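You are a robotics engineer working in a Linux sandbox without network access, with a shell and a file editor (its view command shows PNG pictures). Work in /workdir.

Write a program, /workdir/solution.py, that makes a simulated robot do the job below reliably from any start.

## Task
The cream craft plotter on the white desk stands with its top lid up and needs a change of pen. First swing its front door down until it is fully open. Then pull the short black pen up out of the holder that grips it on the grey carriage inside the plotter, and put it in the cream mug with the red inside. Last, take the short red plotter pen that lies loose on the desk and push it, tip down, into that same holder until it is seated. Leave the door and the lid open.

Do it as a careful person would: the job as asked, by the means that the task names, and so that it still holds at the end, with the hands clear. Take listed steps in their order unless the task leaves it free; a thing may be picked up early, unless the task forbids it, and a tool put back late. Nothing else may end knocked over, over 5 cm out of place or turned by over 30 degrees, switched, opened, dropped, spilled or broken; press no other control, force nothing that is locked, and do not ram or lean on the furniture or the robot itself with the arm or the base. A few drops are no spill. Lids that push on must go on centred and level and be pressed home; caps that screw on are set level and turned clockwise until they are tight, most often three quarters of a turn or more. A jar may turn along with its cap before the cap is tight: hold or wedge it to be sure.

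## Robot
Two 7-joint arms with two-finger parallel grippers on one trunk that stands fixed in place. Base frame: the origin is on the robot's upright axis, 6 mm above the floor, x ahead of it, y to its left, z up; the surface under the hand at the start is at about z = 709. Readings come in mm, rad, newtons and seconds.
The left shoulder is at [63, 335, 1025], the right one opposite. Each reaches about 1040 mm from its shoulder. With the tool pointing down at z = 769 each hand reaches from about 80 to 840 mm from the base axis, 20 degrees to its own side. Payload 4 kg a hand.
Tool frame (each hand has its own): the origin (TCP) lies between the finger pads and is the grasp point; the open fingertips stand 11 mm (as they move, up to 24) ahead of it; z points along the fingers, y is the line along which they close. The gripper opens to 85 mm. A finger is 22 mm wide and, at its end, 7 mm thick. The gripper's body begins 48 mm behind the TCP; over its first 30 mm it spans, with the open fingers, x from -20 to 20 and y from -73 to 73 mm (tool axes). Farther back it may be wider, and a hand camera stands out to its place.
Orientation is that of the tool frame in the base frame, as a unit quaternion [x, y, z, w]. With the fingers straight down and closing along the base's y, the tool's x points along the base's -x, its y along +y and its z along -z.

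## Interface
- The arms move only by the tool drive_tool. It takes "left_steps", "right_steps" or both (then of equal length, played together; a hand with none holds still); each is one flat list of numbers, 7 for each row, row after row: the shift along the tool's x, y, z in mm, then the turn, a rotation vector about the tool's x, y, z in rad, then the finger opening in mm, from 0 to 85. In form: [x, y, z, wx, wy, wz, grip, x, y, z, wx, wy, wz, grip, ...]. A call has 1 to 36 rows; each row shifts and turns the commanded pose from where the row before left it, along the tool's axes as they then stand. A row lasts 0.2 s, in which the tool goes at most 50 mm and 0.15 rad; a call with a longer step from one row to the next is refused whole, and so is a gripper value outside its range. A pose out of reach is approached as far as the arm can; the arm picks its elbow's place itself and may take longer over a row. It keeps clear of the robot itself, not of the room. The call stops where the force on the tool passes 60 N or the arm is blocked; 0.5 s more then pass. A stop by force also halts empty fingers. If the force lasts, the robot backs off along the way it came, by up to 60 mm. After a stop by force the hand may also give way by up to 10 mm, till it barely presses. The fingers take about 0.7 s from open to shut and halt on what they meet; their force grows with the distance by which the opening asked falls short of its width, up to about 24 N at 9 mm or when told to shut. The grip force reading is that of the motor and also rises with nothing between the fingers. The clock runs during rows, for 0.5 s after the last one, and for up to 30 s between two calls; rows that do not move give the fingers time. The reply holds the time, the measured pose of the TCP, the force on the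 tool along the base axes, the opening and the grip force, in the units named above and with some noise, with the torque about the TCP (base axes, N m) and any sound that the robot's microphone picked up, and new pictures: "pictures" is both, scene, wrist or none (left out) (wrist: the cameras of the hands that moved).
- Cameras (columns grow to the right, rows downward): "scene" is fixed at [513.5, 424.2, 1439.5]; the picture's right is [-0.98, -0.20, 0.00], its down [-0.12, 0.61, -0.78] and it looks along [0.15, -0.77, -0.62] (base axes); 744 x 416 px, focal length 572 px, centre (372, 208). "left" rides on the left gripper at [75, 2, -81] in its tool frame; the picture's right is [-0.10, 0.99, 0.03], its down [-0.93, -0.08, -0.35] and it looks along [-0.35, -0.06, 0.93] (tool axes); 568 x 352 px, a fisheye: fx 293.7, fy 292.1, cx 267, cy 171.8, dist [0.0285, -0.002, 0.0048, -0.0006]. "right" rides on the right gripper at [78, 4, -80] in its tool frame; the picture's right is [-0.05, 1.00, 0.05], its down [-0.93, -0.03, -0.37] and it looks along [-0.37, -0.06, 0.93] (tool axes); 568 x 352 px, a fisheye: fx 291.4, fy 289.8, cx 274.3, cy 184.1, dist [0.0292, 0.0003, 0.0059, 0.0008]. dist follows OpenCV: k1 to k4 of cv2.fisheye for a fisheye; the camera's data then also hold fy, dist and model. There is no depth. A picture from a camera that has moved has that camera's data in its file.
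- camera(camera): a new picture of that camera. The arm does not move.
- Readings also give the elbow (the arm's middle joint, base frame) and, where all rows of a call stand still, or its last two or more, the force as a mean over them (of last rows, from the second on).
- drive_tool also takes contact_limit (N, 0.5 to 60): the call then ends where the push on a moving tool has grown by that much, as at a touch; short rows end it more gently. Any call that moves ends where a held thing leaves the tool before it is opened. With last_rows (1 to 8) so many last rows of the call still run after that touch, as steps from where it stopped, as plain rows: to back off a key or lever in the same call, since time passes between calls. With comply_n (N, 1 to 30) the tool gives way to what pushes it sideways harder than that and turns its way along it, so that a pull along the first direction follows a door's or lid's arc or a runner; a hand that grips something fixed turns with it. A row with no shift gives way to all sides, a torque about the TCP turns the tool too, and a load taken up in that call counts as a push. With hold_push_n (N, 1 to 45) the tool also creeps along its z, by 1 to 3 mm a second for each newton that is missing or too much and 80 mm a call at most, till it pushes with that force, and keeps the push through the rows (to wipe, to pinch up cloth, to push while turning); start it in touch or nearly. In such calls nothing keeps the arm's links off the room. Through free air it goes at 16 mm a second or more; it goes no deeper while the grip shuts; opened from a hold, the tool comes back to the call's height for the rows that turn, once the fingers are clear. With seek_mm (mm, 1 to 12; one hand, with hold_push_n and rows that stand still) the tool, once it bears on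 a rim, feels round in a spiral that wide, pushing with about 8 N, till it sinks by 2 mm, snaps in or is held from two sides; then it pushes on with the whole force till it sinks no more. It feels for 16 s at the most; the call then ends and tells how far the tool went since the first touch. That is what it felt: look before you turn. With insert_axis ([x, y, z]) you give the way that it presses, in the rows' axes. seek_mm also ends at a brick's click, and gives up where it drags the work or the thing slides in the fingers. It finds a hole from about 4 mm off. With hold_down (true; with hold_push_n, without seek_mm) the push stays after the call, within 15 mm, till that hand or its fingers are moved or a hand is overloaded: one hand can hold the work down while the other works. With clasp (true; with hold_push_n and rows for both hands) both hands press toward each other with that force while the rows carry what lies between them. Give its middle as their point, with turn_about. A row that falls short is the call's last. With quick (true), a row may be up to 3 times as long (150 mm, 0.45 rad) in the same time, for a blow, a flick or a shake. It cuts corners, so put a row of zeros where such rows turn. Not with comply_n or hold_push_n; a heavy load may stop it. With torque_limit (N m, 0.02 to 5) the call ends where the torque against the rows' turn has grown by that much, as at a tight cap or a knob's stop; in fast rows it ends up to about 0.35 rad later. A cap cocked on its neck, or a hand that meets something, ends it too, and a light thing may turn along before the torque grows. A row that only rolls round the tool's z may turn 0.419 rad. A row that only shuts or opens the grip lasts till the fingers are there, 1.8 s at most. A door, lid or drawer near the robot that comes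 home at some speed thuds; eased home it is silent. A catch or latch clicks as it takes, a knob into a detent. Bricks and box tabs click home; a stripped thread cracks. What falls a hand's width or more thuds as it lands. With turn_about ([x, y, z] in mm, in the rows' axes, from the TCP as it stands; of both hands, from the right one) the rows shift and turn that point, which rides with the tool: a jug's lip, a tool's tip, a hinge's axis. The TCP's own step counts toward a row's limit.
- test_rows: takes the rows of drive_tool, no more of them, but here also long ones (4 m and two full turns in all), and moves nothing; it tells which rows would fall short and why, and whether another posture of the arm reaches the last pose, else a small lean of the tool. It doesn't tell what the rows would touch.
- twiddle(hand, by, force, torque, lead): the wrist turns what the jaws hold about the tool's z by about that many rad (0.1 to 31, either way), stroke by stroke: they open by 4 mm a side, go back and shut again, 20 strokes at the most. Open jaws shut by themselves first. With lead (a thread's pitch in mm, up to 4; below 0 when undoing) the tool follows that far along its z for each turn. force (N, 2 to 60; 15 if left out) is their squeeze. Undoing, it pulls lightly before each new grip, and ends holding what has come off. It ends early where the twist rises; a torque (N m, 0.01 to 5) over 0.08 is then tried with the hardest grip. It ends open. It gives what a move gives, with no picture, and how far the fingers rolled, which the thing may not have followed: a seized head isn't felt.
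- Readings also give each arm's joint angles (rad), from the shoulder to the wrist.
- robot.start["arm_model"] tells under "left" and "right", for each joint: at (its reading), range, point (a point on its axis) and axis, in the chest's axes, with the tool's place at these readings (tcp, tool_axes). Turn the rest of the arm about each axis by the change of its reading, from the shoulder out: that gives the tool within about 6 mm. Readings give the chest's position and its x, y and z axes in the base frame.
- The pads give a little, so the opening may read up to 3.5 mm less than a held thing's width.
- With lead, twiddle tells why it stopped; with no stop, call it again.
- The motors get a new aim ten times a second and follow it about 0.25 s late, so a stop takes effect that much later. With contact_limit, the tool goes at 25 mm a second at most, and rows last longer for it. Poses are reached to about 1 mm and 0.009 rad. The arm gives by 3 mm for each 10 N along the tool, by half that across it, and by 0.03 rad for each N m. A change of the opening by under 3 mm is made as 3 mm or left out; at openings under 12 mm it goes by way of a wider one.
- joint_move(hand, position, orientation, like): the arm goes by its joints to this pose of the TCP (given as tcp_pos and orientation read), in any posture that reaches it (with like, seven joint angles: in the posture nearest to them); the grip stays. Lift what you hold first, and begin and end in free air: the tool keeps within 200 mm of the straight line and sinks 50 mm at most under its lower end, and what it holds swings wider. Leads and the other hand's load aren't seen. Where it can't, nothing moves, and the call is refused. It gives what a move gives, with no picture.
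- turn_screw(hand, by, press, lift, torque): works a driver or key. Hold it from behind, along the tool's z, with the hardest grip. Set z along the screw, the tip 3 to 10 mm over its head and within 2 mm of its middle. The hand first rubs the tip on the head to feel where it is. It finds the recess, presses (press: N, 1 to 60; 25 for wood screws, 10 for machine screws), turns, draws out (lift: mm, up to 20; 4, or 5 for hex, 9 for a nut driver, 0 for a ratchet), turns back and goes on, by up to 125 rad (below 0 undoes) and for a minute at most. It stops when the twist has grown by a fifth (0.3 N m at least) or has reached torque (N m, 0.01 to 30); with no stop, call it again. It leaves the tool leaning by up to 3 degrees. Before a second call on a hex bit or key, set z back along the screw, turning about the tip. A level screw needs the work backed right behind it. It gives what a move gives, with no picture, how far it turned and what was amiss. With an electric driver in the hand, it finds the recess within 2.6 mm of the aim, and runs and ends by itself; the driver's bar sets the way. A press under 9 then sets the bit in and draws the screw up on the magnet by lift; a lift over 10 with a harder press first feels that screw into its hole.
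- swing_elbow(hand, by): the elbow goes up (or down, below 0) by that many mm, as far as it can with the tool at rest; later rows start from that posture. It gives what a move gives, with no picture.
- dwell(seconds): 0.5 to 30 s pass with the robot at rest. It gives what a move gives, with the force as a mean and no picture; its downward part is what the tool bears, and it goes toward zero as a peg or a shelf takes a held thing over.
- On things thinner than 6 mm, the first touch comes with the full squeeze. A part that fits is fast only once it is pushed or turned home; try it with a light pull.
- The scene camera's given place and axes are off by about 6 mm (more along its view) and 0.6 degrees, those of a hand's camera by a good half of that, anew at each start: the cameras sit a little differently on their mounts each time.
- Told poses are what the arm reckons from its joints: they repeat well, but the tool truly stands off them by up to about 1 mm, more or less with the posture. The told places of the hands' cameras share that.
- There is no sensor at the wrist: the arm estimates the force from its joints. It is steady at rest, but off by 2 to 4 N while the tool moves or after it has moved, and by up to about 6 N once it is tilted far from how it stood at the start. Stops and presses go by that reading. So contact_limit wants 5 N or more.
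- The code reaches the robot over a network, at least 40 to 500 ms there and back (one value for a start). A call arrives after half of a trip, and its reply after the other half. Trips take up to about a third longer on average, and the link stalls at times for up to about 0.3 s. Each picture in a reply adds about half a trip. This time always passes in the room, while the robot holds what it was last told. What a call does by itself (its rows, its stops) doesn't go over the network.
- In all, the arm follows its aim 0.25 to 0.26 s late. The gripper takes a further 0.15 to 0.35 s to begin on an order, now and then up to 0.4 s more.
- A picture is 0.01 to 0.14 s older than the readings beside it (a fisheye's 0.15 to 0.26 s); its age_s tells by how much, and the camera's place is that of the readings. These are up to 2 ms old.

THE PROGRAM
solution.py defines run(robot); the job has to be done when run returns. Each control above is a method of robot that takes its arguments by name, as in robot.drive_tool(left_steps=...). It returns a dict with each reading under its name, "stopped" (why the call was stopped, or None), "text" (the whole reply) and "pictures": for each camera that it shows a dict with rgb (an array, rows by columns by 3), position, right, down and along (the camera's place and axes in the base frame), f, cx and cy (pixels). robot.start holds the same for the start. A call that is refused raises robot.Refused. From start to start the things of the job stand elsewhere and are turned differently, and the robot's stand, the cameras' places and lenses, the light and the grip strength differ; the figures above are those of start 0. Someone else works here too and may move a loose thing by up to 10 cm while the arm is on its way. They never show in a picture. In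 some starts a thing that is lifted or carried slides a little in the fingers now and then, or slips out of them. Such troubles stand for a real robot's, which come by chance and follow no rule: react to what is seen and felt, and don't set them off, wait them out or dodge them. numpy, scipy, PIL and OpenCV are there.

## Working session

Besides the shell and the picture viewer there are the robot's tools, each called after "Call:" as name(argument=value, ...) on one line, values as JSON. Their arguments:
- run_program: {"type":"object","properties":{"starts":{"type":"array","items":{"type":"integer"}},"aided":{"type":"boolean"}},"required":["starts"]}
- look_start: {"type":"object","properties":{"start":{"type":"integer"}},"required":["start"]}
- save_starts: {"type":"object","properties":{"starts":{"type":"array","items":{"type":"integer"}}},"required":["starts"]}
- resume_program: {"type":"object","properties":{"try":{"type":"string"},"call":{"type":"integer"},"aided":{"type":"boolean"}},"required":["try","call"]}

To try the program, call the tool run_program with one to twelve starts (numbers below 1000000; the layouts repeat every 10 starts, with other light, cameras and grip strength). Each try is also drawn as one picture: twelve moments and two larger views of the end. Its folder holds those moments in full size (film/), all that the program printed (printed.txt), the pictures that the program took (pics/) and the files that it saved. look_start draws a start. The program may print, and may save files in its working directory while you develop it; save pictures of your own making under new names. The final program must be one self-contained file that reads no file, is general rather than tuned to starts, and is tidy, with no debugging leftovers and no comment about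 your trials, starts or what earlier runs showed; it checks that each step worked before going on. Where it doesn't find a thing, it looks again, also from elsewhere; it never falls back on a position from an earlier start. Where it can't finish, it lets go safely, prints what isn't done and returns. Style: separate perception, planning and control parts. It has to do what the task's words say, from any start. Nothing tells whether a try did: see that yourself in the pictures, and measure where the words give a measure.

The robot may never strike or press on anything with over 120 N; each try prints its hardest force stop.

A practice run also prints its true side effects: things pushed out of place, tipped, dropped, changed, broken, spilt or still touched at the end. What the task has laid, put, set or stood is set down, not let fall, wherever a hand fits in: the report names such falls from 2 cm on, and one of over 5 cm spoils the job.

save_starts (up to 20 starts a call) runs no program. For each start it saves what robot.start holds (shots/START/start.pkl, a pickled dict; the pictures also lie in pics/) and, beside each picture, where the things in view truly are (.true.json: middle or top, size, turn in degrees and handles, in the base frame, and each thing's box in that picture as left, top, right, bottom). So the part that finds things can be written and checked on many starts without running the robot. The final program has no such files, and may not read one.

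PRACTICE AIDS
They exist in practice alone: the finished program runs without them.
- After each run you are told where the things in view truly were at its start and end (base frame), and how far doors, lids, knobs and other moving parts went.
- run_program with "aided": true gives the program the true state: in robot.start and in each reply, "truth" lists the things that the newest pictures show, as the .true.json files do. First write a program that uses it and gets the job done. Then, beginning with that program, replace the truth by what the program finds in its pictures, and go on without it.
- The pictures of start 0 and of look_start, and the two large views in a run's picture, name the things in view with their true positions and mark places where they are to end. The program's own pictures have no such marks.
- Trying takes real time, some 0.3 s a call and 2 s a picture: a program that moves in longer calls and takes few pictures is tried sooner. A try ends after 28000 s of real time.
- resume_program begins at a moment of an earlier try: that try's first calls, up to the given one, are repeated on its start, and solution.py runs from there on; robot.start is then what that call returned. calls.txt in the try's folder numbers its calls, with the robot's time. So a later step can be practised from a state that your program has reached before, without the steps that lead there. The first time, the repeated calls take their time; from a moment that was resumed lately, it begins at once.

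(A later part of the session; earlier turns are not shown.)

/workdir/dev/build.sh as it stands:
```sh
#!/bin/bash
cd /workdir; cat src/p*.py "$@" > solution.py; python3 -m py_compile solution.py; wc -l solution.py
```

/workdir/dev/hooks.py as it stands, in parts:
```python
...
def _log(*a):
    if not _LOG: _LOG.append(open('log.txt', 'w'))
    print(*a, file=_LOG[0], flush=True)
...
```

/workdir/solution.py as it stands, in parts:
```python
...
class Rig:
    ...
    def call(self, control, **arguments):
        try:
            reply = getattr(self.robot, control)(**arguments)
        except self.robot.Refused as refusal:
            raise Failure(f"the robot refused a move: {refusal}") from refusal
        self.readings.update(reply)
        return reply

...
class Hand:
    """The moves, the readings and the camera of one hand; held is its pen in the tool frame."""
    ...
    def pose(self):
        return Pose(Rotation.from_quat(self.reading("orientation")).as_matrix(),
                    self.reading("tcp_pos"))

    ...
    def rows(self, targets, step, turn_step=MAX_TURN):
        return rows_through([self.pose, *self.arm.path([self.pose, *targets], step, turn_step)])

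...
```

```bash
cd /workdir && cat src/p4*.py; cat dev/hooks.py; cat dev/x.py; cat dev/resume.py
```

```text
# ======================================================================================
# Control
# ======================================================================================

ROW_TIME = 0.2
MAX_ROWS = 36
MAX_TURN = 0.13
EASY_POSTURE = [0.0, 0.5, 0.0, 1.6, 0.0, 1.0, 0.0]


class Slip(Failure):
    """A pen has left the fingers unbidden, at a place."""

    def __init__(self, place):
        super().__init__("the pen slipped out of the fingers")
        self.place = place


def rows_through(poses):
    return [[*a.local(b.p), *rotation_vector(a.R.T @ b.R)] for a, b in zip(poses, poses[1:])]


class Rig:
    """The robot, with its newest readings and its two hands."""

    def __init__(self, robot):
        self.robot = robot
        self.readings = dict(robot.start)
        self.hands = [Hand(self, "left"), Hand(self, "right")]

    def call(self, control, **arguments):
        try:
            reply = getattr(self.robot, control)(**arguments)
        except self.robot.Refused as refusal:
            raise Failure(f"the robot refused a move: {refusal}") from refusal
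        self.readings.update(reply)
        return reply

    def look_round(self):
        """A view from each camera."""
        scene = View(self.call("camera", camera="scene")["pictures"]["scene"])
        return [scene, *(hand.look() for hand in self.hands)]


class Hand:
    """The moves, the readings and the camera of one hand; held is its pen in the tool frame."""

    def __init__(self, rig, name):
        self.rig, self.name = rig, name
        self.grip, self.held, self.mount_error = WIDE_OPEN, None, None
        start = rig.readings
        chest = Pose(np.array(start["chest axes"]).T, np.array(start["chest position"]))
        mount = self.pose.inverse() @ View(start["pictures"][name]).pose
        self.arm = Arm(start["arm_model"][name], chest, mount)

    def reading(self, what):
        return np.array(self.rig.readings[f"{self.name}_{what}"], float)

    @property
    def pose(self):
        return Pose(Rotation.from_quat(self.reading("orientation")).as_matrix(),
                    self.reading("tcp_pos"))

    @property
    def opening(self):
        return float(self.reading("opening"))

    @property
    def shoulder_is_reversed(self):
        """Whether the first joint has swung round, so that the arm works over backward."""
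        return abs(self.reading("joint angles")[0]) > 2.3

    @property
    def pen(self):
        return self.held.carried(self.pose)

    def look(self):
        picture = self.rig.call("camera", camera=self.name)["pictures"][self.name]
        view = View(picture, self.pose, self.opening)
        return view if self.mount_error is None else view.correct(self.mount_error)

    def rows(self, targets, step, turn_step=MAX_TURN):
        return rows_through([self.pose, *self.arm.path([self.pose, *targets], step, turn_step)])

    def steps(self, rows):
        return {f"{self.name}_steps": [float(v) for row in rows for v in (*row, self.grip)]}

    def drive(self, rows, still=0, **options):
        """Play the rows and then some that stand still; tell why they were stopped, if so."""
        rows, stopped = rows + [[0] * 6] * still, None
        while rows and not stopped:
            reply = self.rig.call("drive_tool", **self.steps(rows[:MAX_ROWS]), **options)
            rows, stopped = rows[MAX_ROWS:], reply["stopped"]
            if self.held and stopped:
                self.rig.call("dwell", seconds=0.5)
            if self.held and self.opening < ON_PEN - 4:
                self.held = None
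                raise Slip(self.pose.p)
        return stopped

    def can_follow(self, targets):
        rows = self.rows(targets, 80, 0.3)[:MAX_ROWS]
        return "fall short" not in self.rig.call("test_rows", **self.steps(rows))["text"]

    def move(self, *targets, speed=180.0):
        """Go through the target poses in free air, at so many mm a second."""
        stopped = self.drive(self.rows(targets, speed * ROW_TIME), still=1)
        if not stopped and not self.pose.is_near(targets[-1], 1.0, 0.7 * DEG):
            stopped = self.drive(self.rows(targets[-1:], speed * ROW_TIME), still=1)
        if stopped or not self.pose.is_near(targets[-1], 3.0, 2 * DEG):
            raise Failure(f"the {self.name} hand didn't arrive: {stopped or 'out of reach'}")

    def feel(self, *targets, force, speed=20.0):
        """Go slowly through the target poses; tell whether something held the hand back.

        An outstretched arm gives way before it feels much force, so lagging counts as well.
        """
        if self.drive(self.rows(targets, speed * ROW_TIME), contact_limit=force):
            return True
        lag = targets[-1].local(self.pose.p)
        if np.linalg.norm(lag) < 3.5:
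            return False
        self.drive([[*lag, 0, 0, 0]], still=1)
        return True

    def press(self, height, force):
        """Push straight down to a height with at most this force, making up for the arm's give."""
        asked, unloaded = self.pose.p[2], self.reading("contact_force")[2]
        up = self.pose.R.T @ UP
        for _ in range(20):
            left = self.pose.p[2] - height
            if left < 1.5 or self.reading("contact_force")[2] - unloaded > force:
                break
            step = np.clip(left, 3, 6)
            stopped = self.drive([[*(-step / 2 * up), 0, 0, 0]] * 2)
            asked = self.pose.p[2] if stopped else asked - step
        self.drive([[*((self.pose.p[2] - asked) / 4 * up), 0, 0, 0]] * 4)

    def set_jaws(self, opening):
        if opening != self.grip:
            self.grip = opening
            self.drive([], still=3)

    def grasp(self, pen):
        self.set_jaws(0.0)
        if abs(self.opening - ON_PEN * pen.scale) > 2.5:
            self.set_jaws(AROUND_PEN)
            raise Failure("the fingers missed the pen")
        self.held = pen.carried(self.pose.inverse())

    def release(self):
        self.held = None
        self.set_jaws(OFF_PEN)

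    def raise_elbow(self, enough=np.inf):
        """Bring the elbow up to where the plans take it to be, or to a height that is enough."""
        highest = self.arm.forearm(self.pose).world([0, 0, -self.arm.lower])
        sag = min(highest[2], enough) - self.reading("elbow")[2]
        if sag > 40:
            self.rig.call("swing_elbow", hand=self.name, by=float(sag - 10))

    def settle(self, pose):
        """Go to a pose by the joints, with the elbow up and the wrist untwisted.

        The robot may refuse, as it does with a load. Then rows bring the wrist alone round.
        """
        try:
            self.rig.call("joint_move", hand=self.name, position=pose.p.tolist(), like=EASY_POSTURE,
                          orientation=Rotation.from_matrix(pose.R).as_quat().tolist())
        except Failure:
            self.turn_joints([5], 0.45)
            self.turn_joints([4, 6], 0.0)

    def turn_joints(self, joints, angle):
        """Move the tool as it would if just these joints turned to an angle."""
        start, goal = self.reading("joint angles"), self.reading("joint angles")
        goal[joints] = angle
        way = np.linspace(start, goal, 2 + int(abs(goal - start).sum() / MAX_TURN))
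        self.drive(rows_through([self.arm.tool_at(angles) for angles in way]), still=1)

    def unwind(self):
        """Roll the wrist back to the middle of its range, which turns the camera to the front."""
        twist = self.arm.roll_signs @ self.reading("joint angles")[4::2]
        count = 1 + int(abs(twist) / 0.3)
        self.drive([[0, 0, 0, 0, 0, -twist / count]] * count, still=1)



# ---- dev hooks ----
import pickle as _pk, sys as _sys, time as _time
np.set_printoptions(precision=1, suppress=True, linewidth=170)
_HELD = [0]; _SEEN = []; TRUTH = {}; PENS = []; TAG = ['x']; _N = [0]; _LOG = []
def _log(*a):
    if not _LOG: _LOG.append(open('log.txt', 'w'))
    print(*a, file=_LOG[0], flush=True)
def _note(r):
    for t in r.get('truth') or []:
        o = TRUTH.get(t['name'])
        if t['name'] == 'plotter pen' and not _HELD[0] and all(np.linalg.norm(np.subtract(t['centre'], c)) > 12 for c in _SEEN): _log('   PEN AT', t['centre'], t['tilt'])
        if t['name'] == 'plotter pen': _SEEN.append(t['centre'])
        if o and 'centre' in t and np.linalg.norm(np.subtract(t['centre'], o['centre'])) > 4: _log('   MOVED', t['name'], o['centre'], t['centre'])
    PENS[:] = [t for t in r.get('truth') or [] if t['name'] == 'plotter pen'] or PENS
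    for t in r.get('truth') or []:
        TRUTH[t['name'] + (('_up' if t['tilt'] < 30 else '_flat') if t['name'] == 'plotter pen' else '')] = t
_KNOWN = ('time_s','tcp_pos','orientation','contact_force','ft_torque','opening','grip_force','joint angles','elbow','chest position','chest axes','mean force')
_call = Rig.call
def _logged(self, control, **kw):
    if not _N[0]:
        _N[0] = 1; _note(self.robot.start); _pk.dump(dict(self.robot.start), open('start.pkl', 'wb'))
    _HELD[0] = any(h.held for h in self.hands)
    r = _call(self, control, **kw); _note(r); s = self.readings
    f = _sys._getframe(1); names = []; job = None
    while f is not None and f.f_code.co_name != 'run':
        if f.f_code.co_name not in ('drive', 'look', '<listcomp>', '<genexpr>', 'views_of', 'first_find', 'overviews', 'leaving_by', '__exit__', 'attempt', '<lambda>'): names.append(f.f_code.co_name)
        if isinstance(f.f_locals.get('self'), Worker): job = f.f_locals['self']
        f = f.f_back
    sc = job and job.scene
    if control == 'camera':
        c = kw['camera']; h = [h for h in self.hands if h.name == c]
        tag = TAG[0] if TAG[0] != 'x' else (names + ['run'])[0].replace('_', '')
        held = h and h[0].held and (h[0].held.middle, h[0].held.direction, h[0].held.scale)
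        _pk.dump({'pic': r['pictures'][c], 'cam': c, 'state': {k: v for k, v in s.items() if k not in ('pictures', 'arm_model', 'truth')}, 'T': dict(TRUTH), 'pens': list(PENS), 'err': h[0].mount_error if h else None, 'held': held,
                  'scene': sc and (sc.mat.params, sc.plotter.params, sc.holder, sc.mug and (sc.mug.mouth, sc.mug.radius))}, open(f'v{_N[0]:03d}_{tag}.pkl', 'wb'))
        _log(f'#{_N[0]} pic {c} {tag}')
    elif control != 'test_rows':
        h = kw.get('hand') or ('left' if 'left_steps' in kw else 'right' if 'right_steps' in kw else job.hand.name)
        extra = [l for l in r['text'].split('\n') if 'joints allow' not in l and l.split(':')[0].replace('left_', '').replace('right_', '') not in _KNOWN]
        p = np.array(s[h+'_tcp_pos']); p = sc.plotter.frame.local(p) if sc else p
        hd = [x for x in self.hands if x.name == h][0]; tp = [t for t in r.get('truth') or [] if t['name'] == 'plotter pen']
        if hd.held and tp:
            t = min(tp, key=lambda t: np.linalg.norm(t['centre'] - hd.pen.middle))
            extra.append(f"held off {hd.pose.local(t['centre']) - hd.held.middle} tilt {t['tilt']} vs {np.arccos(-0.99999*hd.pen.direction[2]) / DEG:.0f}")
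        _log(f"#{_N[0]} t={s['time_s']:.0f} {h[0]} {'<'.join(names[:3])} p={p} F={np.round(s[h+'_contact_force']).astype(int)} o={s[h+'_opening']} ez={s[h+'_elbow'][2]:.0f} q={' '.join('%.1f' % q for q in s[h+'_joint angles'])}", *['!! ' + e for e in extra])
    elif 'every row' not in r['text']:
        _log(f'#{_N[0]} test', r['text'][:300])
    _N[0] += 1
    return r
Rig.call = _logged
_fit0 = fit; _Q = []
def fit(*a, **k):
    r = _fit0(*a, **k); _Q.append(round(r[1], 2)); return r
def _spy(name):
    g = globals(); f = g[name]
    def w(*a, **k):
        n = len(_Q); t = _time.process_time(); r = f(*a, **k)
        d = r.params if hasattr(r, 'params') else r
        if isinstance(r, Plotter): d = f'{r.frame.p} yaw {r.yaw/DEG:.1f} scale {100*r.scale} door {r.door_angle/DEG:.1f}'
        if isinstance(r, Pen): d = f'{r.middle} dir {100*r.direction} s {r.scale:.3f}'
        if isinstance(r, Plan): d = f'cost {r.cost:.1f} arm y {r.arm.shoulder[1]:.0f}'
        _log('   ', name, d, _Q[n:], '%.1fs' % (_time.process_time() - t)); return r
    g[name] = w
for _n in [n for n in list(globals()) if n.startswith('find_')] + ['refine_mat', 'mount_error', 'plan_taking', 'mug_stands', 'pen_shade', 'red_extent', 'collar_gap', 'plan_pinch']: _spy(_n)

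_ins = plan_insertion; _K = [0]
_irp = Job.insert_red_pen
def _first(self):
    _K[0] += 1; return _irp(self)
Job.insert_red_pen = _first
def plan_insertion(arm, scene, held):
    p = _ins(arm, scene, held); d = {1: 6.0, 2: -7.0}.get(_K[0], 0)
    return p and replace(p, poses=[q.shifted(d * q.R[:, 2]) for q in p.poses])
def resumed(robot, run_dir, upto, hand, grip):
    import glob
    class Fake: pass
    f = Fake(); f.start = _pk.load(open(f'/workdir/runs/{run_dir}/start.pkl', 'rb'))
    job = Job(f); job.rig.robot = robot; job.rig.readings.update(robot.start); _N[0] = 1
    for n in sorted(glob.glob(f'/workdir/runs/{run_dir}/v*.pkl')):
        if int(n.split('/')[-1][1:4]) <= upto:
            d = _pk.load(open(n, 'rb'))
            for h in job.rig.hands:
                if h.name == d['cam']: h.mount_error = d['err']
    m, p, H, mug = d['scene']
    job.scene = Scene(Mat(level_pose(*m[:4]), *m[4:]), Plotter.of(p), H, mug and Mug(*mug))
    job.hand = [h for h in job.rig.hands if h.name == hand][0]; job.hand.grip = grip
    job.hand.held = d['held'] and Pen(*d['held'])
    return job
def show(job, tag):
    h = job.hand; T = TRUTH; p = [q for q in PENS if q['tilt'] < 40][-1:]
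    print(tag, job.scene.plotter.frame.local(h.pose.p), 'F', h.reading('contact_force'), 'M', 10*h.reading('ft_torque'), 'o', h.opening, 'hold', T['plotter pen holder']['now'], 'sl', T['plotter slider']['now'], 'car', T.get('plotter carriage', {}).get('now'), [(q['centre'][2], q['centre'][2]-T['pen holder']['top'][2], q['tilt']) for q in p])
```

```bash
cd /workdir && cp dev/x.py dev/x_rim.py && cat > dev/x.py <<'EOF'

import os as _os
_K = int(_os.getcwd().split('start')[-1]) % 8 if 'start' in _os.getcwd() else 0
_log('cwd', _os.getcwd(), 'case', _K)
# (caller, nth drive call under it while holding, share of rows played first)
_CASE = [('pick_up', 1, 0.25), ('pick_up', 1, 1.0), ('insert_red_pen', 1, 0.5), ('pull_out', 1, 1.0),
         ('pull_out', 2, 1.0), ('set_in_mug', 1, 0.5), ('pull_out', 1, 0.4), ('insert_red_pen', 1, 1.0)][_K]
_DONE = [0]
_drive0 = Hand.drive
def _dropping(self, rows, still=0, **options):
    if self.held and _DONE[0] >= 0 and len(rows) > 2:
        f = _sys._getframe(1); names = []
        while f: names.append(f.f_code.co_name); f = f.f_back
        inner = next((n for n in names if n in ('pick_up', 'pull_out', 'insert_red_pen', 'set_in_mug', 'lay_down')), None)
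        if inner == _CASE[0]:
            _DONE[0] += 1
            if _DONE[0] == _CASE[1]:
                _DONE[0] = -1
                k = max(1, int(round(len(rows) * _CASE[2])))
                _drive0(self, rows[:k])
                _log('   INJECTED DROP at', self.pose.p); print('injected drop', _CASE)
                self.rig.call('drive_tool', **{self.name + '_steps': [0, 0, 0, 0, 0, 0, 25] * 3})
                return _drive0(self, rows[k:], still=4)
    return _drive0(self, rows, still, **options)
Hand.drive = _dropping
EOF
dev/build.sh dev/hooks.py dev/x.py && python3 -c "import ast;ast.parse(open('solution.py').read())" && head -3 runs/035_start72/log.txt
```

```text
2067 solution.py
   PEN AT [956.0, 220.0, 799.0] 0
   PEN AT [821.0, -276.0, 736.0] 94
#1 pic scene lookround
```

Call:
run_program(starts=[72,73,74,75,76,77,78,79], aided=true)

```text
start 72: the program ran to its end; ended at 497 s after 287 calls; force stops 0; side effects: none; picture: runs/036_start72/film.png
truly, at the start (base frame, mm): plotter front door middle [822.0, 279.0, 797.0], turned to 0.0 degrees (shut 0.0, open 88.0); plotter pen middle [956.0, 220.0, 799.0], turned -49.0 degrees; heart mug middle [843.0, -91.0, 781.0], turned 43.0 degrees; plotter pen middle [821.0, -276.0, 736.0], turned 41.0 degrees; pen holder top [956.0, 220.0, 757.0], turned -49.0 degrees; tablet cover middle [469.0, 445.0, 739.0], turned to -0.0 degrees (shut 0.0, open 150.0); tablet middle [469.0, 445.0, 732.0], turned -53.0 degrees
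truly, at the end (base frame, mm): plotter front door middle [784.0, 246.0, 749.0], turned to 88.0 degrees (shut 0.0, open 88.0); heart mug middle [843.0, -91.0, 781.0], turned 43.0 degrees; plotter pen middle [957.0, 221.0, 799.0], turned 39.0 degrees; pen holder top [957.0, 221.0, 757.0], turned -49.0 degrees; stiff dust cover middle [571.0, 670.0, 881.0], turned -49.0 degrees; tablet cover middle [469.0, 445.0, 739.0], turned to -0.0 degrees (shut 0.0, open 150.0); padded floral pouch middle [332.0, 627.0, 758.0]; tablet middle [469.0, 445.0, 732.0], turned -53.0 degrees; spiral coloring book middle [333.0, 626.0, 738.0], turned -57.0 degrees; drawing pad middle [333.0, 623.0, 730.0], turned -56.0 degrees
truly, parts that move: plotter front door turns from 0 (shut) to 88 (open) degrees: 0 at the start, 0 to 88 on the way, 88 at the end; tablet cover turns from 0 (shut) to 150 (open) degrees: -0 at the start, -0 to -0 on the way, -0 at the end; plotter power key slides from 0 (shut) to 2 (open) mm: -0 at the start, -0 to -0 on the way, -0 at the end; plotter lid turns from 0 (shut) to 92 (open) degrees: 92 at the start, 92 to 92 on the way, 92 at the end; plotter pen holder slides from 0 (shut) to 9 (open) mm: -0 at the start, -0 to 8.8 on the way, 0.6 at the end; plotter heart key slides from 0 (shut) to 2 (open) mm: -0 at the start, -0 to -0 on the way, -0 at the end; plotter slider slides from -34 (shut) to 34 (open) mm: 0 at the start, -1 to 2.7 on the way, 2.5 at the end; plotter star key slides from 0 (shut) to 2 (open) mm: -0 at the start, -0 to -0 on the way, -0 at the end
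injected drop ('pick_up', 1, 0.25)
Trouble: the pen slipped out of the fingers.
The pen is changed.

start 73: the program ran to its end; ended at 355 s after 230 calls; force stops 0; side effects: none; picture: runs/036_start73/film.png
truly, at the start (base frame, mm): plotter front door middle [796.0, 108.0, 790.0], turned to 0.0 degrees (shut 0.0, open 88.0); plotter pen middle [863.0, -20.0, 792.0], turned -88.0 degrees; heart mug middle [635.0, -191.0, 768.0], turned -132.0 degrees; plotter pen middle [444.0, -250.0, 730.0], turned 4.0 degrees; pen holder top [863.0, -20.0, 751.0], turned -88.0 degrees; store flyer middle [354.0, -357.0, 722.0], its own corners [[369.0, -276.0, 722.0], [277.0, -387.0, 722.0], [340.0, -439.0, 722.0], [431.0, -327.0, 722.0]], 100% lying open; headphone cord middle [501.0, -364.0, 724.0]; birthday coupon middle [382.0, -386.0, 723.0], its own corners [[381.0, -322.0, 722.0], [326.0, -415.0, 723.0], [384.0, -449.0, 722.0], [439.0, -356.0, 722.0]], 100% lying open; receipt middle [359.0, -385.0, 723.0], its own corners [[357.0, -328.0, 723.0], [313.0, -419.0, 722.0], [362.0, -442.0, 722.0], [405.0, -351.0, 722.0]], 100% lying open; headphones middle [614.0, -362.0, 735.0], turned -92.0 degrees; grid craft mat middle [637.0, 120.0, 723.0], turned -87.0 degrees; glasses case flap middle [411.0, -500.0, 761.0], turned to -0.0 degrees (shut 0.0, open 140.0); headphone jack plug middle [521.0, -458.0, 725.0], turned -108.0 degrees
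truly, at the end (base frame, mm): plotter front door middle [747.0, 106.0, 743.0], turned to 88.0 degrees (shut 0.0, open 88.0); plotter pen middle [646.0, -178.0, 735.0], turned -130.0 degrees; heart mug middle [635.0, -191.0, 768.0], turned -132.0 degrees; plotter pen middle [863.0, -20.0, 791.0], turned 53.0 degrees; pen holder top [864.0, -20.0, 750.0], turned -88.0 degrees; glasses case flap middle [411.0, -500.0, 761.0], turned to -0.0 degrees (shut 0.0, open 140.0); glasses case middle [412.0, -493.0, 742.0], turned -94.0 degrees; receipt middle [359.0, -385.0, 723.0], its own corners [[357.0, -328.0, 723.0], [313.0, -419.0, 722.0], [362.0, -442.0, 722.0], [405.0, -351.0, 722.0]], 100% lying open; birthday coupon middle [382.0, -386.0, 723.0], its own corners [[381.0, -322.0, 722.0], [326.0, -415.0, 723.0], [384.0, -449.0, 722.0], [439.0, -356.0, 722.0]], 100% lying open; envelope middle [276.0, -529.0, 730.0], its own corners [[242.0, -449.0, 730.0], [216.0, -591.0, 730.0], [310.0, -608.0, 730.0], [336.0, -467.0, 730.0]], 100% lying open; store flyer middle [354.0, -357.0, 722.0], its own corners [[369.0, -276.0, 722.0], [277.0, -387.0, 722.0], [340.0, -439.0, 722.0], [431.0, -327.0, 722.0]], 100% lying open; padded mailer middle [271.0, -526.0, 726.0]; gift tag middle [380.0, -584.0, 722.0], turned -98.0 degrees; candle lid middle [602.0, -545.0, 799.0], turned -150.0 degrees; headphone cord middle [501.0, -364.0, 724.0]
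truly, parts that move: plotter front door turns from 0 (shut) to 88 (open) degrees: 0 at the start, 0 to 88 on the way, 88 at the end; glasses case flap turns from 0 (shut) to 140 (open) degrees: -0 at the start, -0 to -0 on the way, -0 at the end; plotter lid turns from 0 (shut) to 92 (open) degrees: 92 at the start, 92 to 92 on the way, 92 at the end; plotter power key slides from 0 (shut) to 2 (open) mm: -0 at the start, -0 to -0 on the way, -0 at the end; plotter pen holder slides from 0 (shut) to 9 (open) mm: -0 at the start, -0 to 8.6 on the way, 0.7 at the end; plotter heart key slides from 0 (shut) to 2 (open) mm: -0 at the start, -0 to -0 on the way, -0 at the end; plotter slider slides from -34 (shut) to 34 (open) mm: 0 at the start, -1.2 to 2.7 on the way, 0.9 at the end; plotter star key slides from 0 (shut) to 2 (open) mm: -0 at the start, -0 to -0 on the way, -0 at the end
injected drop ('pick_up', 1, 1.0)
Trouble: the pen slipped out of the fingers.
The pen is changed.

start 74: the program ran to its end; ended at 442 s after 236 calls; force stops 0; side effects: none; picture: runs/036_start74/film.png
truly, at the start (base frame, mm): plotter front door middle [897.0, 71.0, 776.0], turned to 0.0 degrees (shut 0.0, open 88.0); plotter pen middle [951.0, -61.0, 778.0], turned -93.0 degrees; heart mug middle [725.0, -190.0, 760.0], turned 153.0 degrees; plotter pen middle [516.0, -244.0, 716.0], turned 1.0 degrees; pen holder top [951.0, -61.0, 737.0], turned -93.0 degrees; store flyer middle [419.0, -343.0, 709.0], its own corners [[441.0, -264.0, 709.0], [340.0, -364.0, 709.0], [397.0, -421.0, 709.0], [497.0, -321.0, 709.0]], 100% lying open; birthday coupon middle [444.0, -371.0, 710.0], its own corners [[448.0, -308.0, 709.0], [386.0, -394.0, 710.0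], [440.0, -433.0, 709.0], [502.0, -347.0, 709.0]], 100% lying open; receipt middle [421.0, -370.0, 709.0], its own corners [[424.0, -314.0, 709.0], [372.0, -399.0, 709.0], [418.0, -427.0, 709.0], [469.0, -342.0, 709.0]], 100% lying open; headphone cord middle [562.0, -364.0, 710.0]; glasses case flap middle [461.0, -489.0, 750.0], turned to -0.0 degrees (shut 0.0, open 140.0); headphones middle [672.0, -375.0, 722.0], turned -97.0 degrees; glasses case middle [462.0, -482.0, 730.0], turned -99.0 degrees; headphone jack plug middle [573.0, -458.0, 711.0], turned -113.0 degrees; mint box middle [565.0, -507.0, 714.0], turned -61.0 degrees; candle lid middle [643.0, -552.0, 785.0], turned -155.0 degrees; grid craft mat middle [743.0, 98.0, 709.0], turned -93.0 degrees
truly, at the end (base frame, mm): plotter front door middle [849.0, 73.0, 729.0], turned to 88.0 degrees (shut 0.0, open 88.0); heart mug middle [725.0, -190.0, 760.0], turned 153.0 degrees; plotter pen middle [952.0, -61.0, 778.0], turned 8.0 degrees; pen holder top [953.0, -61.0, 737.0], turned -93.0 degrees; glasses case flap middle [461.0, -489.0, 750.0], turned to -0.0 degrees (shut 0.0, open 140.0); envelope middle [325.0, -504.0, 717.0], its own corners [[299.0, -422.0, 717.0], [260.0, -559.0, 716.0], [351.0, -585.0, 717.0], [390.0, -449.0, 717.0]], 100% lying open; padded mailer middle [321.0, -501.0, 712.0]; glasses case middle [462.0, -482.0, 730.0], turned -99.0 degrees; receipt middle [421.0, -370.0, 709.0], its own corners [[424.0, -314.0, 709.0], [372.0, -399.0, 709.0], [418.0, -427.0, 709.0], [469.0, -342.0, 709.0]], 100% lying open; store flyer middle [419.0, -343.0, 709.0], its own corners [[441.0, -264.0, 709.0], [340.0, -364.0, 709.0], [397.0, -421.0, 709.0], [497.0, -321.0, 709.0]], 100%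 lying open; birthday coupon middle [444.0, -371.0, 710.0], its own corners [[448.0, -308.0, 709.0], [386.0, -394.0, 710.0], [440.0, -433.0, 709.0], [502.0, -347.0, 709.0]], 100% lying open
truly, parts that move: plotter front door turns from 0 (shut) to 88 (open) degrees: 0 at the start, 0 to 88 on the way, 88 at the end; glasses case flap turns from 0 (shut) to 140 (open) degrees: -0 at the start, -0 to -0 on the way, -0 at the end; plotter power key slides from 0 (shut) to 2 (open) mm: -0 at the start, -0 to -0 on the way, -0 at the end; plotter heart key slides from 0 (shut) to 2 (open) mm: -0 at the start, -0 to -0 on the way, -0 at the end; plotter lid turns from 0 (shut) to 92 (open) degrees: 92 at the start, 92 to 92 on the way, 92 at the end; plotter pen holder slides from 0 (shut) to 9 (open) mm: -0 at the start, -0 to 8.5 on the way, 0.1 at the end; plotter slider slides from -33 (shut) to 33 (open) mm: 0 at the start, -0.6 to 6 on the way, 2 at the end; plotter star key slides from 0 (shut) to 2 (open) mm: -0 at the start, -0 to -0 on the way, -0 at the end
injected drop ('insert_red_pen', 1, 0.5)
Trouble: the pen slipped out of the fingers.
The pen is changed.

start 75: the program ran to its end; ended at 414 s after 239 calls; force stops 0; side effects: none; picture: runs/036_start75/film.png
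truly, at the start (base frame, mm): plotter front door middle [912.0, 165.0, 782.0], turned to 0.0 degrees (shut 0.0, open 88.0); plotter pen middle [984.0, 40.0, 784.0], turned -85.0 degrees; heart mug middle [703.0, -121.0, 760.0], turned -14.0 degrees; plotter pen middle [576.0, -205.0, 722.0], turned 3.0 degrees; pen holder top [984.0, 40.0, 743.0], turned -85.0 degrees; store flyer middle [489.0, -317.0, 714.0], its own corners [[501.0, -235.0, 714.0], [413.0, -349.0, 714.0], [478.0, -399.0, 714.0], [566.0, -284.0, 714.0]], 100% lying open; receipt middle [496.0, -344.0, 715.0], its own corners [[491.0, -287.0, 715.0], [451.0, -380.0, 715.0], [500.0, -401.0, 714.0], [540.0, -309.0, 714.0]], 100% lying open; birthday coupon middle [519.0, -344.0, 715.0], its own corners [[515.0, -281.0, 715.0], [464.0, -376.0, 715.0], [523.0, -407.0, 714.0], [574.0, -313.0, 714.0]], 100% lying open; grid craft mat middle [753.0, 171.0, 715.0], turned -85.0 degrees
truly, at the end (base frame, mm): plotter front door middle [863.0, 161.0, 735.0], turned to 88.0 degrees (shut 0.0, open 88.0); plotter pen middle [677.0, -120.0, 727.0], turned 43.0 degrees; heart mug middle [703.0, -121.0, 760.0], turned -13.0 degrees; plotter pen middle [984.0, 40.0, 784.0], turned -88.0 degrees; pen holder top [985.0, 40.0, 743.0], turned -85.0 degrees; envelope middle [418.0, -491.0, 722.0], its own corners [[381.0, -413.0, 722.0], [360.0, -556.0, 722.0], [455.0, -569.0, 722.0], [476.0, -427.0, 722.0]], 100% lying open; padded mailer middle [413.0, -489.0, 718.0]; glasses case flap middle [552.0, -457.0, 754.0], turned to -0.0 degrees (shut 0.0, open 140.0)
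truly, parts that move: plotter front door turns from 0 (shut) to 88 (open) degrees: 0 at the start, 0 to 88 on the way, 88 at the end; glasses case flap turns from 0 (shut) to 140 (open) degrees: -0 at the start, -0 to -0 on the way, -0 at the end; plotter power key slides from 0 (shut) to 2 (open) mm: -0 at the start, -0 to -0 on the way, -0 at the end; plotter lid turns from 0 (shut) to 92 (open) degrees: 92 at the start, 92 to 92 on the way, 92 at the end; plotter pen holder slides from 0 (shut) to 9 (open) mm: -0 at the start, -0 to 8.6 on the way, 0 at the end; plotter heart key slides from 0 (shut) to 2 (open) mm: -0 at the start, -0 to -0 on the way, -0 at the end; plotter slider slides from -34 (shut) to 34 (open) mm: 0 at the start, -2.3 to 1.1 on the way, 0.4 at the end; plotter star key slides from 0 (shut) to 2 (open) mm: -0 at the start, -0 to -0 on the way, -0 at the end
injected drop ('pull_out', 1, 1.0)
Trouble: the pen slipped out of the fingers.
The pen is changed.

start 76: the program ran to its end; ended at 891 s after 467 calls; force stops 0; side effects: none; picture: runs/036_start76/film.png
truly, at the start (base frame, mm): plotter front door middle [857.0, 232.0, 775.0], turned to 0.0 degrees (shut 0.0, open 88.0); plotter pen middle [989.0, 180.0, 777.0], turned -47.0 degrees; heart mug middle [877.0, -131.0, 759.0], turned -135.0 degrees; plotter pen middle [826.0, -259.0, 716.0], turned 47.0 degrees; pen holder top [989.0, 180.0, 736.0], turned -47.0 degrees; tablet cover middle [508.0, 380.0, 718.0], turned to -0.0 degrees (shut 0.0, open 150.0)
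truly, at the end (base frame, mm): plotter front door middle [822.0, 199.0, 728.0], turned to 88.0 degrees (shut 0.0, open 88.0); plotter pen middle [964.0, 151.0, 738.0], turned -159.0 degrees; heart mug middle [877.0, -131.0, 759.0], turned -135.0 degrees; plotter pen middle [826.0, -259.0, 716.0], turned 47.0 degrees; pen holder top [989.0, 180.0, 736.0], turned -47.0 degrees; stiff dust cover middle [598.0, 603.0, 857.0], turned -47.0 degrees; padded floral pouch middle [368.0, 552.0, 737.0]; spiral coloring book middle [368.0, 551.0, 717.0], turned -55.0 degrees; drawing pad middle [368.0, 548.0, 710.0], turned -54.0 degrees
truly, parts that move: plotter front door turns from 0 (shut) to 88 (open) degrees: 0 at the start, 0 to 88 on the way, 88 at the end; tablet cover turns from 0 (shut) to 150 (open) degrees: -0 at the start, -0 to -0 on the way, -0 at the end; plotter lid turns from 0 (shut) to 92 (open) degrees: 92 at the start, 92 to 92 on the way, 92 at the end; plotter power key slides from 0 (shut) to 2 (open) mm: -0 at the start, -0 to -0 on the way, -0 at the end; plotter pen holder slides from 0 (shut) to 9 (open) mm: -0 at the start, -0 to 0.1 on the way, 0 at the end; plotter slider slides from -33 (shut) to 33 (open) mm: 0 at the start, 0 to 0 on the way, 0 at the end; plotter heart key slides from 0 (shut) to 2 (open) mm: -0 at the start, -0 to -0 on the way, -0 at the end; plotter star key slides from 0 (shut) to 2 (open) mm: -0 at the start, -0 to -0 on the way, -0 at the end
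injected drop ('pull_out', 2, 1.0)
Trouble: the pen slipped out of the fingers.
Trouble: no hand has room to pick up the black pen.
Trouble: the black pen wasn't found.
Trouble: the black pen wasn't found.
Trouble: the black pen wasn't found.
Trouble: the black pen wasn't found.
Trouble: the black pen wasn't found.
Trouble: the black pen wasn't found.
Not done: putting the black pen in the mug, seating the red pen in the holder.

start 77: the program ran to its end; ended at 528 s after 335 calls; force stops 0; side effects: none; picture: runs/036_start77/film.png
truly, at the start (base frame, mm): plotter front door middle [809.0, 187.0, 772.0], turned to 0.0 degrees (shut 0.0, open 88.0); plotter pen middle [883.0, 66.0, 774.0], turned -84.0 degrees; heart mug middle [611.0, -120.0, 756.0], turned 12.0 degrees; plotter pen middle [500.0, -255.0, 713.0], turned 6.0 degrees; pen holder top [883.0, 66.0, 733.0], turned -84.0 degrees; headphone cord middle [549.0, -296.0, 707.0]; birthday coupon middle [433.0, -325.0, 706.0], its own corners [[428.0, -263.0, 705.0], [380.0, -357.0, 706.0], [439.0, -387.0, 705.0], [487.0, -293.0, 705.0]], 100% lying open; store flyer middle [404.0, -299.0, 705.0], its own corners [[413.0, -217.0, 705.0], [330.0, -333.0, 705.0], [395.0, -380.0, 705.0], [478.0, -265.0, 705.0]], 100% lying open; receipt middle [411.0, -325.0, 706.0], its own corners [[404.0, -269.0, 706.0], [367.0, -362.0, 705.0], [417.0, -382.0, 705.0], [454.0, -289.0, 705.0]], 100% lying open; headphones middle [658.0, -288.0, 717.0], turned -88.0 degrees; glasses case flap middle [469.0, -436.0, 744.0], turned to -0.0 degrees (shut 0.0, open 140.0); grid craft mat middle [652.0, 190.0, 706.0], turned -83.0 degrees; headphone jack plug middle [575.0, -387.0, 708.0], turned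 -104.0 degrees; glasses case middle [469.0, -429.0, 725.0], turned -90.0 degrees; candle lid middle [660.0, -468.0, 782.0], turned -146.0 degrees; mint box middle [575.0, -436.0, 711.0], turned -52.0 degrees
truly, at the end (base frame, mm): plotter front door middle [761.0, 182.0, 725.0], turned to 88.0 degrees (shut 0.0, open 88.0); plotter pen middle [640.0, 48.0, 715.0], turned -82.0 degrees; heart mug middle [611.0, -120.0, 756.0], turned 12.0 degrees; plotter pen middle [500.0, -255.0, 713.0], turned 6.0 degrees; pen holder top [883.0, 66.0, 733.0], turned -84.0 degrees; glasses case flap middle [469.0, -436.0, 744.0], turned to -0.0 degrees (shut 0.0, open 140.0); envelope middle [338.0, -473.0, 713.0], its own corners [[299.0, -396.0, 713.0], [282.0, -537.0, 713.0], [376.0, -549.0, 713.0], [393.0, -408.0, 713.0]], 100% lying open; padded mailer middle [333.0, -470.0, 709.0]; glasses case middle [469.0, -429.0, 725.0], turned -90.0 degrees; receipt middle [411.0, -325.0, 706.0], its own corners [[404.0, -269.0, 706.0], [367.0, -362.0, 705.0], [417.0, -382.0, 705.0], [454.0, -289.0, 705.0]], 100% lying open; gift tag middle [444.0, -520.0, 705.0], turned -94.0 degrees
truly, parts that move: plotter front door turns from 0 (shut) to 88 (open) degrees: 0 at the start, 0 to 88 on the way, 88 at the end; glasses case flap turns from 0 (shut) to 140 (open) degrees: -0 at the start, -0 to -0 on the way, -0 at the end; tablet cover turns from 0 (shut) to 150 (open) degrees: -0 at the start, -0 to -0 on the way, -0 at the end; plotter power key slides from 0 (shut) to 2 (open) mm: -0 at the start, -0 to -0 on the way, -0 at the end; plotter lid turns from 0 (shut) to 92 (open) degrees: 92 at the start, 92 to 92 on the way, 92 at the end; plotter heart key slides from 0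 (shut) to 2 (open) mm: -0 at the start, -0 to -0 on the way, -0 at the end; plotter pen holder slides from 0 (shut) to 9 (open) mm: -0 at the start, -0 to -0 on the way, -0 at the end; plotter slider slides from -33 (shut) to 33 (open) mm: 0 at the start, 0 to 0 on the way, 0 at the end
injected drop ('set_in_mug', 1, 0.5)
Trouble: the pen slipped out of the fingers.
Trouble: the black pen is no longer where it was.
Trouble: the black pen is no longer where it was.
Trouble: the black pen is no longer where it was.
Trouble: the black pen is no longer where it was.
Trouble: the black pen is no longer where it was.
Trouble: the black pen is no longer where it was.
Trouble: the black pen is no longer where it was.
Not done: putting the black pen in the mug, seating the red pen in the holder.

start 78: the program ran to its end; ended at 387 s after 220 calls; force stops 0; side effects: none; picture: runs/036_start78/film.png
truly, at the start (base frame, mm): plotter front door middle [839.0, 161.0, 775.0], turned to 0.0 degrees (shut 0.0, open 88.0); plotter pen middle [915.0, 41.0, 777.0], turned -83.0 degrees; heart mug middle [646.0, -144.0, 757.0], turned 165.0 degrees; plotter pen middle [538.0, -282.0, 716.0], turned 7.0 degrees; pen holder top [915.0, 41.0, 736.0], turned -83.0 degrees; store flyer middle [444.0, -328.0, 709.0], its own corners [[452.0, -247.0, 708.0], [371.0, -363.0, 708.0], [436.0, -409.0, 708.0], [517.0, -293.0, 708.0]], 100% lying open; receipt middle [451.0, -354.0, 709.0], its own corners [[444.0, -299.0, 709.0], [409.0, -391.0, 709.0], [458.0, -410.0, 708.0], [493.0, -318.0, 709.0]], 100% lying open; birthday coupon middle [474.0, -356.0, 711.0], its own corners [[468.0, -294.0, 709.0], [422.0, -389.0, 710.0], [481.0, -418.0, 714.0],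 [527.0, -323.0, 708.0]], 100% lying open
truly, at the end (base frame, mm): plotter front door middle [792.0, 155.0, 729.0], turned to 88.0 degrees (shut 0.0, open 88.0); heart mug middle [646.0, -144.0, 757.0], turned 165.0 degrees; plotter pen middle [917.0, 42.0, 777.0], turned 21.0 degrees; pen holder top [917.0, 42.0, 736.0], turned -83.0 degrees; glasses case flap middle [511.0, -467.0, 752.0], turned to -0.0 degrees (shut 0.0, open 140.0); envelope middle [381.0, -501.0, 716.0], its own corners [[341.0, -426.0, 716.0], [326.0, -567.0, 716.0], [420.0, -577.0, 716.0], [435.0, -436.0, 716.0]], 100% lying open; padded mailer middle [374.0, -501.0, 712.0]; receipt middle [451.0, -354.0, 709.0], its own corners [[444.0, -299.0, 709.0], [409.0, -391.0, 709.0], [458.0, -410.0, 708.0], [493.0, -318.0, 709.0]], 100% lying open; glasses case middle [511.0, -458.0, 731.0], turned -90.0 degrees
truly, parts that move: plotter front door turns from 0 (shut) to 88 (open) degrees: 0 at the start, 0 to 88 on the way, 88 at the end; glasses case flap turns from 0 (shut) to 140 (open) degrees: -0 at the start, -0 to -0 on the way, -0 at the end; plotter power key slides from 0 (shut) to 2 (open) mm: -0 at the start, -0 to -0 on the way, -0 at the end; plotter heart key slides from 0 (shut) to 2 (open) mm: -0 at the start, -0 to -0 on the way, -0 at the end; plotter lid turns from 0 (shut) to 92 (open) degrees: 92 at the start, 92 to 92 on the way, 92 at the end; plotter pen holder slides from 0 (shut) to 8 (open) mm: -0 at the start, -0 to 8.5 on the way, 0.3 at the end; plotter slider slides from -33 (shut) to 33 (open) mm: 0 at the start, 0 to 6.2 on the way, 3 at the end; plotter star key slides from 0 (shut) to 2 (open) mm: -0 at the start, -0 to -0 on the way, -0 at the end
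injected drop ('pull_out', 1, 0.4)
Trouble: the pen slipped out of the fingers.
The pen is changed.

start 79: the program ran to its end; ended at 424 s after 255 calls; force stops 0; side effects: none; picture: runs/036_start79/film.png
truly, at the start (base frame, mm): plotter front door middle [843.0, 116.0, 797.0], turned to 0.0 degrees (shut 0.0, open 88.0); plotter pen middle [901.0, -19.0, 799.0], turned -92.0 degrees; heart mug middle [672.0, -140.0, 773.0], turned 169.0 degrees; plotter pen middle [463.0, -289.0, 735.0], turned -2.0 degrees; pen holder top [901.0, -19.0, 757.0], turned -92.0 degrees; grid craft mat middle [683.0, 141.0, 728.0], turned -92.0 degrees; store flyer middle [359.0, -320.0, 728.0], its own corners [[380.0, -238.0, 728.0], [278.0, -344.0, 728.0], [338.0, -401.0, 728.0], [439.0, -296.0, 728.0]], 100% lying open; birthday coupon middle [385.0, -345.0, 729.0], its own corners [[388.0, -281.0, 728.0], [326.0, -371.0, 728.0], [382.0, -410.0, 728.0], [445.0, -320.0, 728.0]], 100% lying open; receipt middle [362.0, -348.0, 728.0], its own corners [[364.0, -290.0, 728.0], [312.0, -379.0, 728.0], [360.0, -406.0, 728.0], [411.0, -318.0, 728.0]], 100% lying open; headphone cord middle [507.0, -339.0, 729.0]; glasses case flap middle [405.0, -472.0, 772.0], turned to -0.0 degrees (shut 0.0, open 140.0); headphones middle [620.0, -346.0, 741.0], turned -96.0 degrees; tablet cover middle [698.0, 479.0, 738.0], turned to -0.0 degrees (shut 0.0, open 150.0); glasses case middle [406.0, -464.0, 751.0], turned -98.0 degrees; headphone jack plug middle [520.0, -435.0, 730.0], turned -112.0 degrees; tablet middle [698.0, 479.0, 732.0], turned -97.0 degrees
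truly, at the end (base frame, mm): plotter front door middle [792.0, 118.0, 749.0], turned to 88.0 degrees (shut 0.0, open 88.0); plotter pen middle [693.0, -144.0, 742.0], turned -122.0 degrees; heart mug middle [672.0, -140.0, 773.0], turned 169.0 degrees; plotter pen middle [899.0, -18.0, 798.0], turned -137.0 degrees; pen holder top [900.0, -19.0, 756.0], turned -92.0 degrees; glasses case flap middle [405.0, -472.0, 772.0], turned to -0.0 degrees (shut 0.0, open 140.0); glasses case middle [406.0, -464.0, 751.0], turned -98.0 degrees; envelope middle [266.0, -488.0, 736.0], its own corners [[238.0, -404.0, 736.0], [200.0, -546.0, 736.0], [294.0, -571.0, 736.0], [332.0, -430.0, 736.0]], 100% lying open; padded mailer middle [261.0, -485.0, 731.0]; receipt middle [362.0, -348.0, 728.0], its own corners [[364.0, -290.0, 728.0], [312.0, -379.0, 728.0], [360.0, -406.0, 728.0], [411.0, -318.0, 728.0]], 100% lying open; birthday coupon middle [392.0, -347.0, 729.0], its own corners [[395.0, -282.0, 728.0], [333.0, -372.0, 729.0], [389.0, -411.0, 728.0], [451.0, -321.0, 728.0]], 100% lying open; store flyer middle [359.0, -320.0, 728.0], its own corners [[380.0, -238.0, 728.0], [278.0, -344.0, 728.0], [338.0, -401.0, 728.0], [439.0, -296.0, 728.0]], 100% lying open; gift tag middle [367.0, -552.0, 728.0], turned -102.0 degrees; candle lid middle [594.0, -530.0, 806.0], turned -154.0 degrees; mint box middle [513.0, -486.0, 733.0], turned -60.0 degrees; headphone jack plug middle [520.0, -435.0, 730.0], turned -112.0 degrees
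truly, parts that move: plotter front door turns from 0 (shut) to 88 (open) degrees: 0 at the start, 0 to 88 on the way, 88 at the end; glasses case flap turns from 0 (shut) to 140 (open) degrees: -0 at the start, -0 to -0 on the way, -0 at the end; tablet cover turns from 0 (shut) to 150 (open) degrees: -0 at the start, -0 to -0 on the way, -0 at the end; plotter power key slides from 0 (shut) to 2 (open) mm: -0 at the start, -0 to -0 on the way, -0 at the end; plotter lid turns from 0 (shut) to 92 (open) degrees: 92 at the start, 92 to 92 on the way, 92 at the end; plotter heart key slides from 0 (shut) to 2 (open) mm: -0 at the start, -0 to -0 on the way, -0 at the end; plotter pen holder slides from 0 (shut) to 9 (open) mm: -0 at the start, -0 to 8.8 on the way, 0.4 at the end; plotter slider slides from -34 (shut) to 34 (open) mm: 0 at the start, -2.3 to 0.9 on the way, -0.3 at the end
injected drop ('insert_red_pen', 1, 1.0)
Trouble: the pen slipped out of the fingers.
The pen is changed.
```

```bash
cd /workdir && grep -n -E "INJECTED|find_lying|PEN AT|plan_taking|pic " runs/036_start77/log.txt | sed -n 18,75p | cut -c1-200
```

```text
69:   INJECTED DROP at [686.    1.2 952. ]
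77:#78 pic left locateplotter
80:#82 pic left locateplotter
83:#85 pic left inspectholder
85:#88 pic left inspectholder
87:#91 pic left inspectholder
92:#95 pic left lookintomug
97:#99 pic left locatepen
98:    find_lying_pen [641.2  47.1 714.7] dir [98.3 16.9  7.7] s 0.977 [0.0, 0.0, 0.0, 0.0, 0.78, 0.97] 0.5s
99:    plan_taking cost 9.7 arm y 335 [] 5.1s
102:#103 pic left pickup
103:    find_lying_pen None [] 0.0s
104:    find_lying_pen None [] 0.0s
110:#110 pic left locateplotter
113:#114 pic left locateplotter
117:#118 pic left inspectholder
119:#121 pic left inspectholder
122:#125 pic left inspectholder
127:#129 pic left lookintomug
133:#134 pic left locatepen
134:    find_lying_pen [641.1  46.7 714.7] dir [98.  18.1  7.7] s 0.977 [0.0, 0.99, 0.79, 0.79, 0.81, 0.62] 1.0s
135:    plan_taking cost 9.6 arm y 335 [] 5.0s
147:#147 pic left pickup
148:    find_lying_pen None [] 0.0s
149:    find_lying_pen None [] 0.0s
154:#153 pic left locateplotter
158:#158 pic left locateplotter
162:#162 pic left inspectholder
164:#165 pic left inspectholder
166:#168 pic left inspectholder
171:#172 pic left lookintomug
176:#176 pic left locatepen
177:    find_lying_pen [640.3  46.8 714.7] dir [98.  18.1  7.8] s 0.975 [0.0, 0.94, 0.83, 0.66, 0.73, 0.33] 1.2s
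178:    plan_taking cost 10.8 arm y 335 [] 5.4s
181:#180 pic left pickup
182:    find_lying_pen None [] 0.0s
183:    find_lying_pen None [] 0.0s
188:#186 pic left locateplotter
191:#190 pic left locateplotter
195:#194 pic left inspectholder
197:#197 pic left inspectholder
199:#200 pic left inspectholder
204:#204 pic left lookintomug
209:#208 pic left locatepen
210:    find_lying_pen [640.5  46.7 714.7] dir [98.1 18.   7.8] s 0.976 [0.97, 0.76, 0.64, 0.68, 0.37, 0.47] 1.3s
211:    plan_taking cost 8.7 arm y 335 [] 5.2s
223:#221 pic left pickup
224:    find_lying_pen None [] 0.0s
225:    find_lying_pen None [] 0.0s
230:#227 pic left locateplotter
233:#231 pic left locateplotter
237:#235 pic left inspectholder
240:#239 pic left inspectholder
242:#242 pic left inspectholder
246:#245 pic left lookintomug
252:#250 pic left locatepen
253:    find_lying_pen [640.9  46.8 714.8] dir [98.1 17.8  7.8] s 0.981 [0.0, 0.97, 0.8, 0.84, 0.72, 0.81] 1.1s
254:    plan_taking cost 7.2 arm y 335 [] 5.1s
```

```bash
cd /workdir && grep -n -E "INJECTED|find_lying|PEN AT|plan_taking|pic " runs/036_start76/log.txt | sed -n 18,65p | cut -c1-200
```

```text
67:   INJECTED DROP at [885.9 165.8 872.9]
75:#75 pic left locateplotter
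79:#80 pic left locateplotter
83:#84 pic left inspectholder
86:#88 pic left inspectholder
89:#92 pic left inspectholder
96:#99 pic right calibrate
98:#102 pic right calibrate
100:#105 pic right calibrate
105:#110 pic right lookintomug
112:#117 pic left locatepen
113:    find_lying_pen None [0.67, 0.7, 0.0, 0.0, 0.0, 0.0] 0.5s
114:    find_lying_pen [965.3 152.  737. ] dir [-33.   94.1   7.8] s 1.002 [0.61, 1.0, 1.0, 0.84, 0.69, 0.7] 0.8s
115:    plan_taking None [] 0.5s
120:#123 pic left locateplotter
123:#127 pic left locateplotter
127:#131 pic left inspectholder
131:#136 pic left inspectholder
134:#140 pic left inspectholder
141:#147 pic right lookintomug
146:#151 pic right locatepen
147:    find_lying_pen None [0.0, 0.0, 0.82, 0.77, 0.69, 0.91] 0.7s
148:    find_lying_pen None [0.78, 0.8, 0.63, 0.65, 0.3, 0.4] 1.2s
151:#155 pic right locatepen
152:    find_lying_pen None [0.0, 0.0, 0.0, 0.0, 0.75, 0.8] 0.3s
153:    find_lying_pen None [0.0, 0.0, 0.0, 0.0, 0.78, 0.74] 0.4s
158:#162 pic left locatepen
159:    find_lying_pen None [0.68, 0.71, 0.71, 0.72, 0.67, 0.71] 1.3s
160:    find_lying_pen None [0.64, 0.0, 0.69, 0.74, 0.0, 0.0] 0.8s
164:#167 pic left locatepen
165:    find_lying_pen None [0.0, 0.8, 0.73, 0.62, 0.72, 0.71] 1.0s
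166:    find_lying_pen None [0.63, 0.56, 0.6, 0.54, 0.71, 0.46] 1.5s
171:#174 pic right locatepen
172:    find_lying_pen None [0.0, 0.0, 0.59, 0.6, 0.67, 0.79] 0.8s
173:    find_lying_pen None [0.0, 0.0, 0.56, 0.69, 0.67, 0.65] 0.9s
180:#183 pic left locateplotter
183:#187 pic left locateplotter
187:#191 pic left inspectholder
190:#195 pic left inspectholder
193:#199 pic left inspectholder
199:#205 pic right lookintomug
203:#208 pic right locatepen
204:    find_lying_pen None [0.83, 0.81, 0.38, 0.38, 0.0, 0.0] 0.8s
205:    find_lying_pen None [0.81, 0.85, 0.56, 0.55, 0.34, 0.33] 1.3s
207:#211 pic right locatepen
208:    find_lying_pen None [0.0, 0.0, 0.75, 0.82, 0.77, 0.72] 0.7s
209:    find_lying_pen None [0.0, 0.0, 0.0, 0.82, 0.75, 0.78] 0.5s
214:#218 pic left locatepen
```

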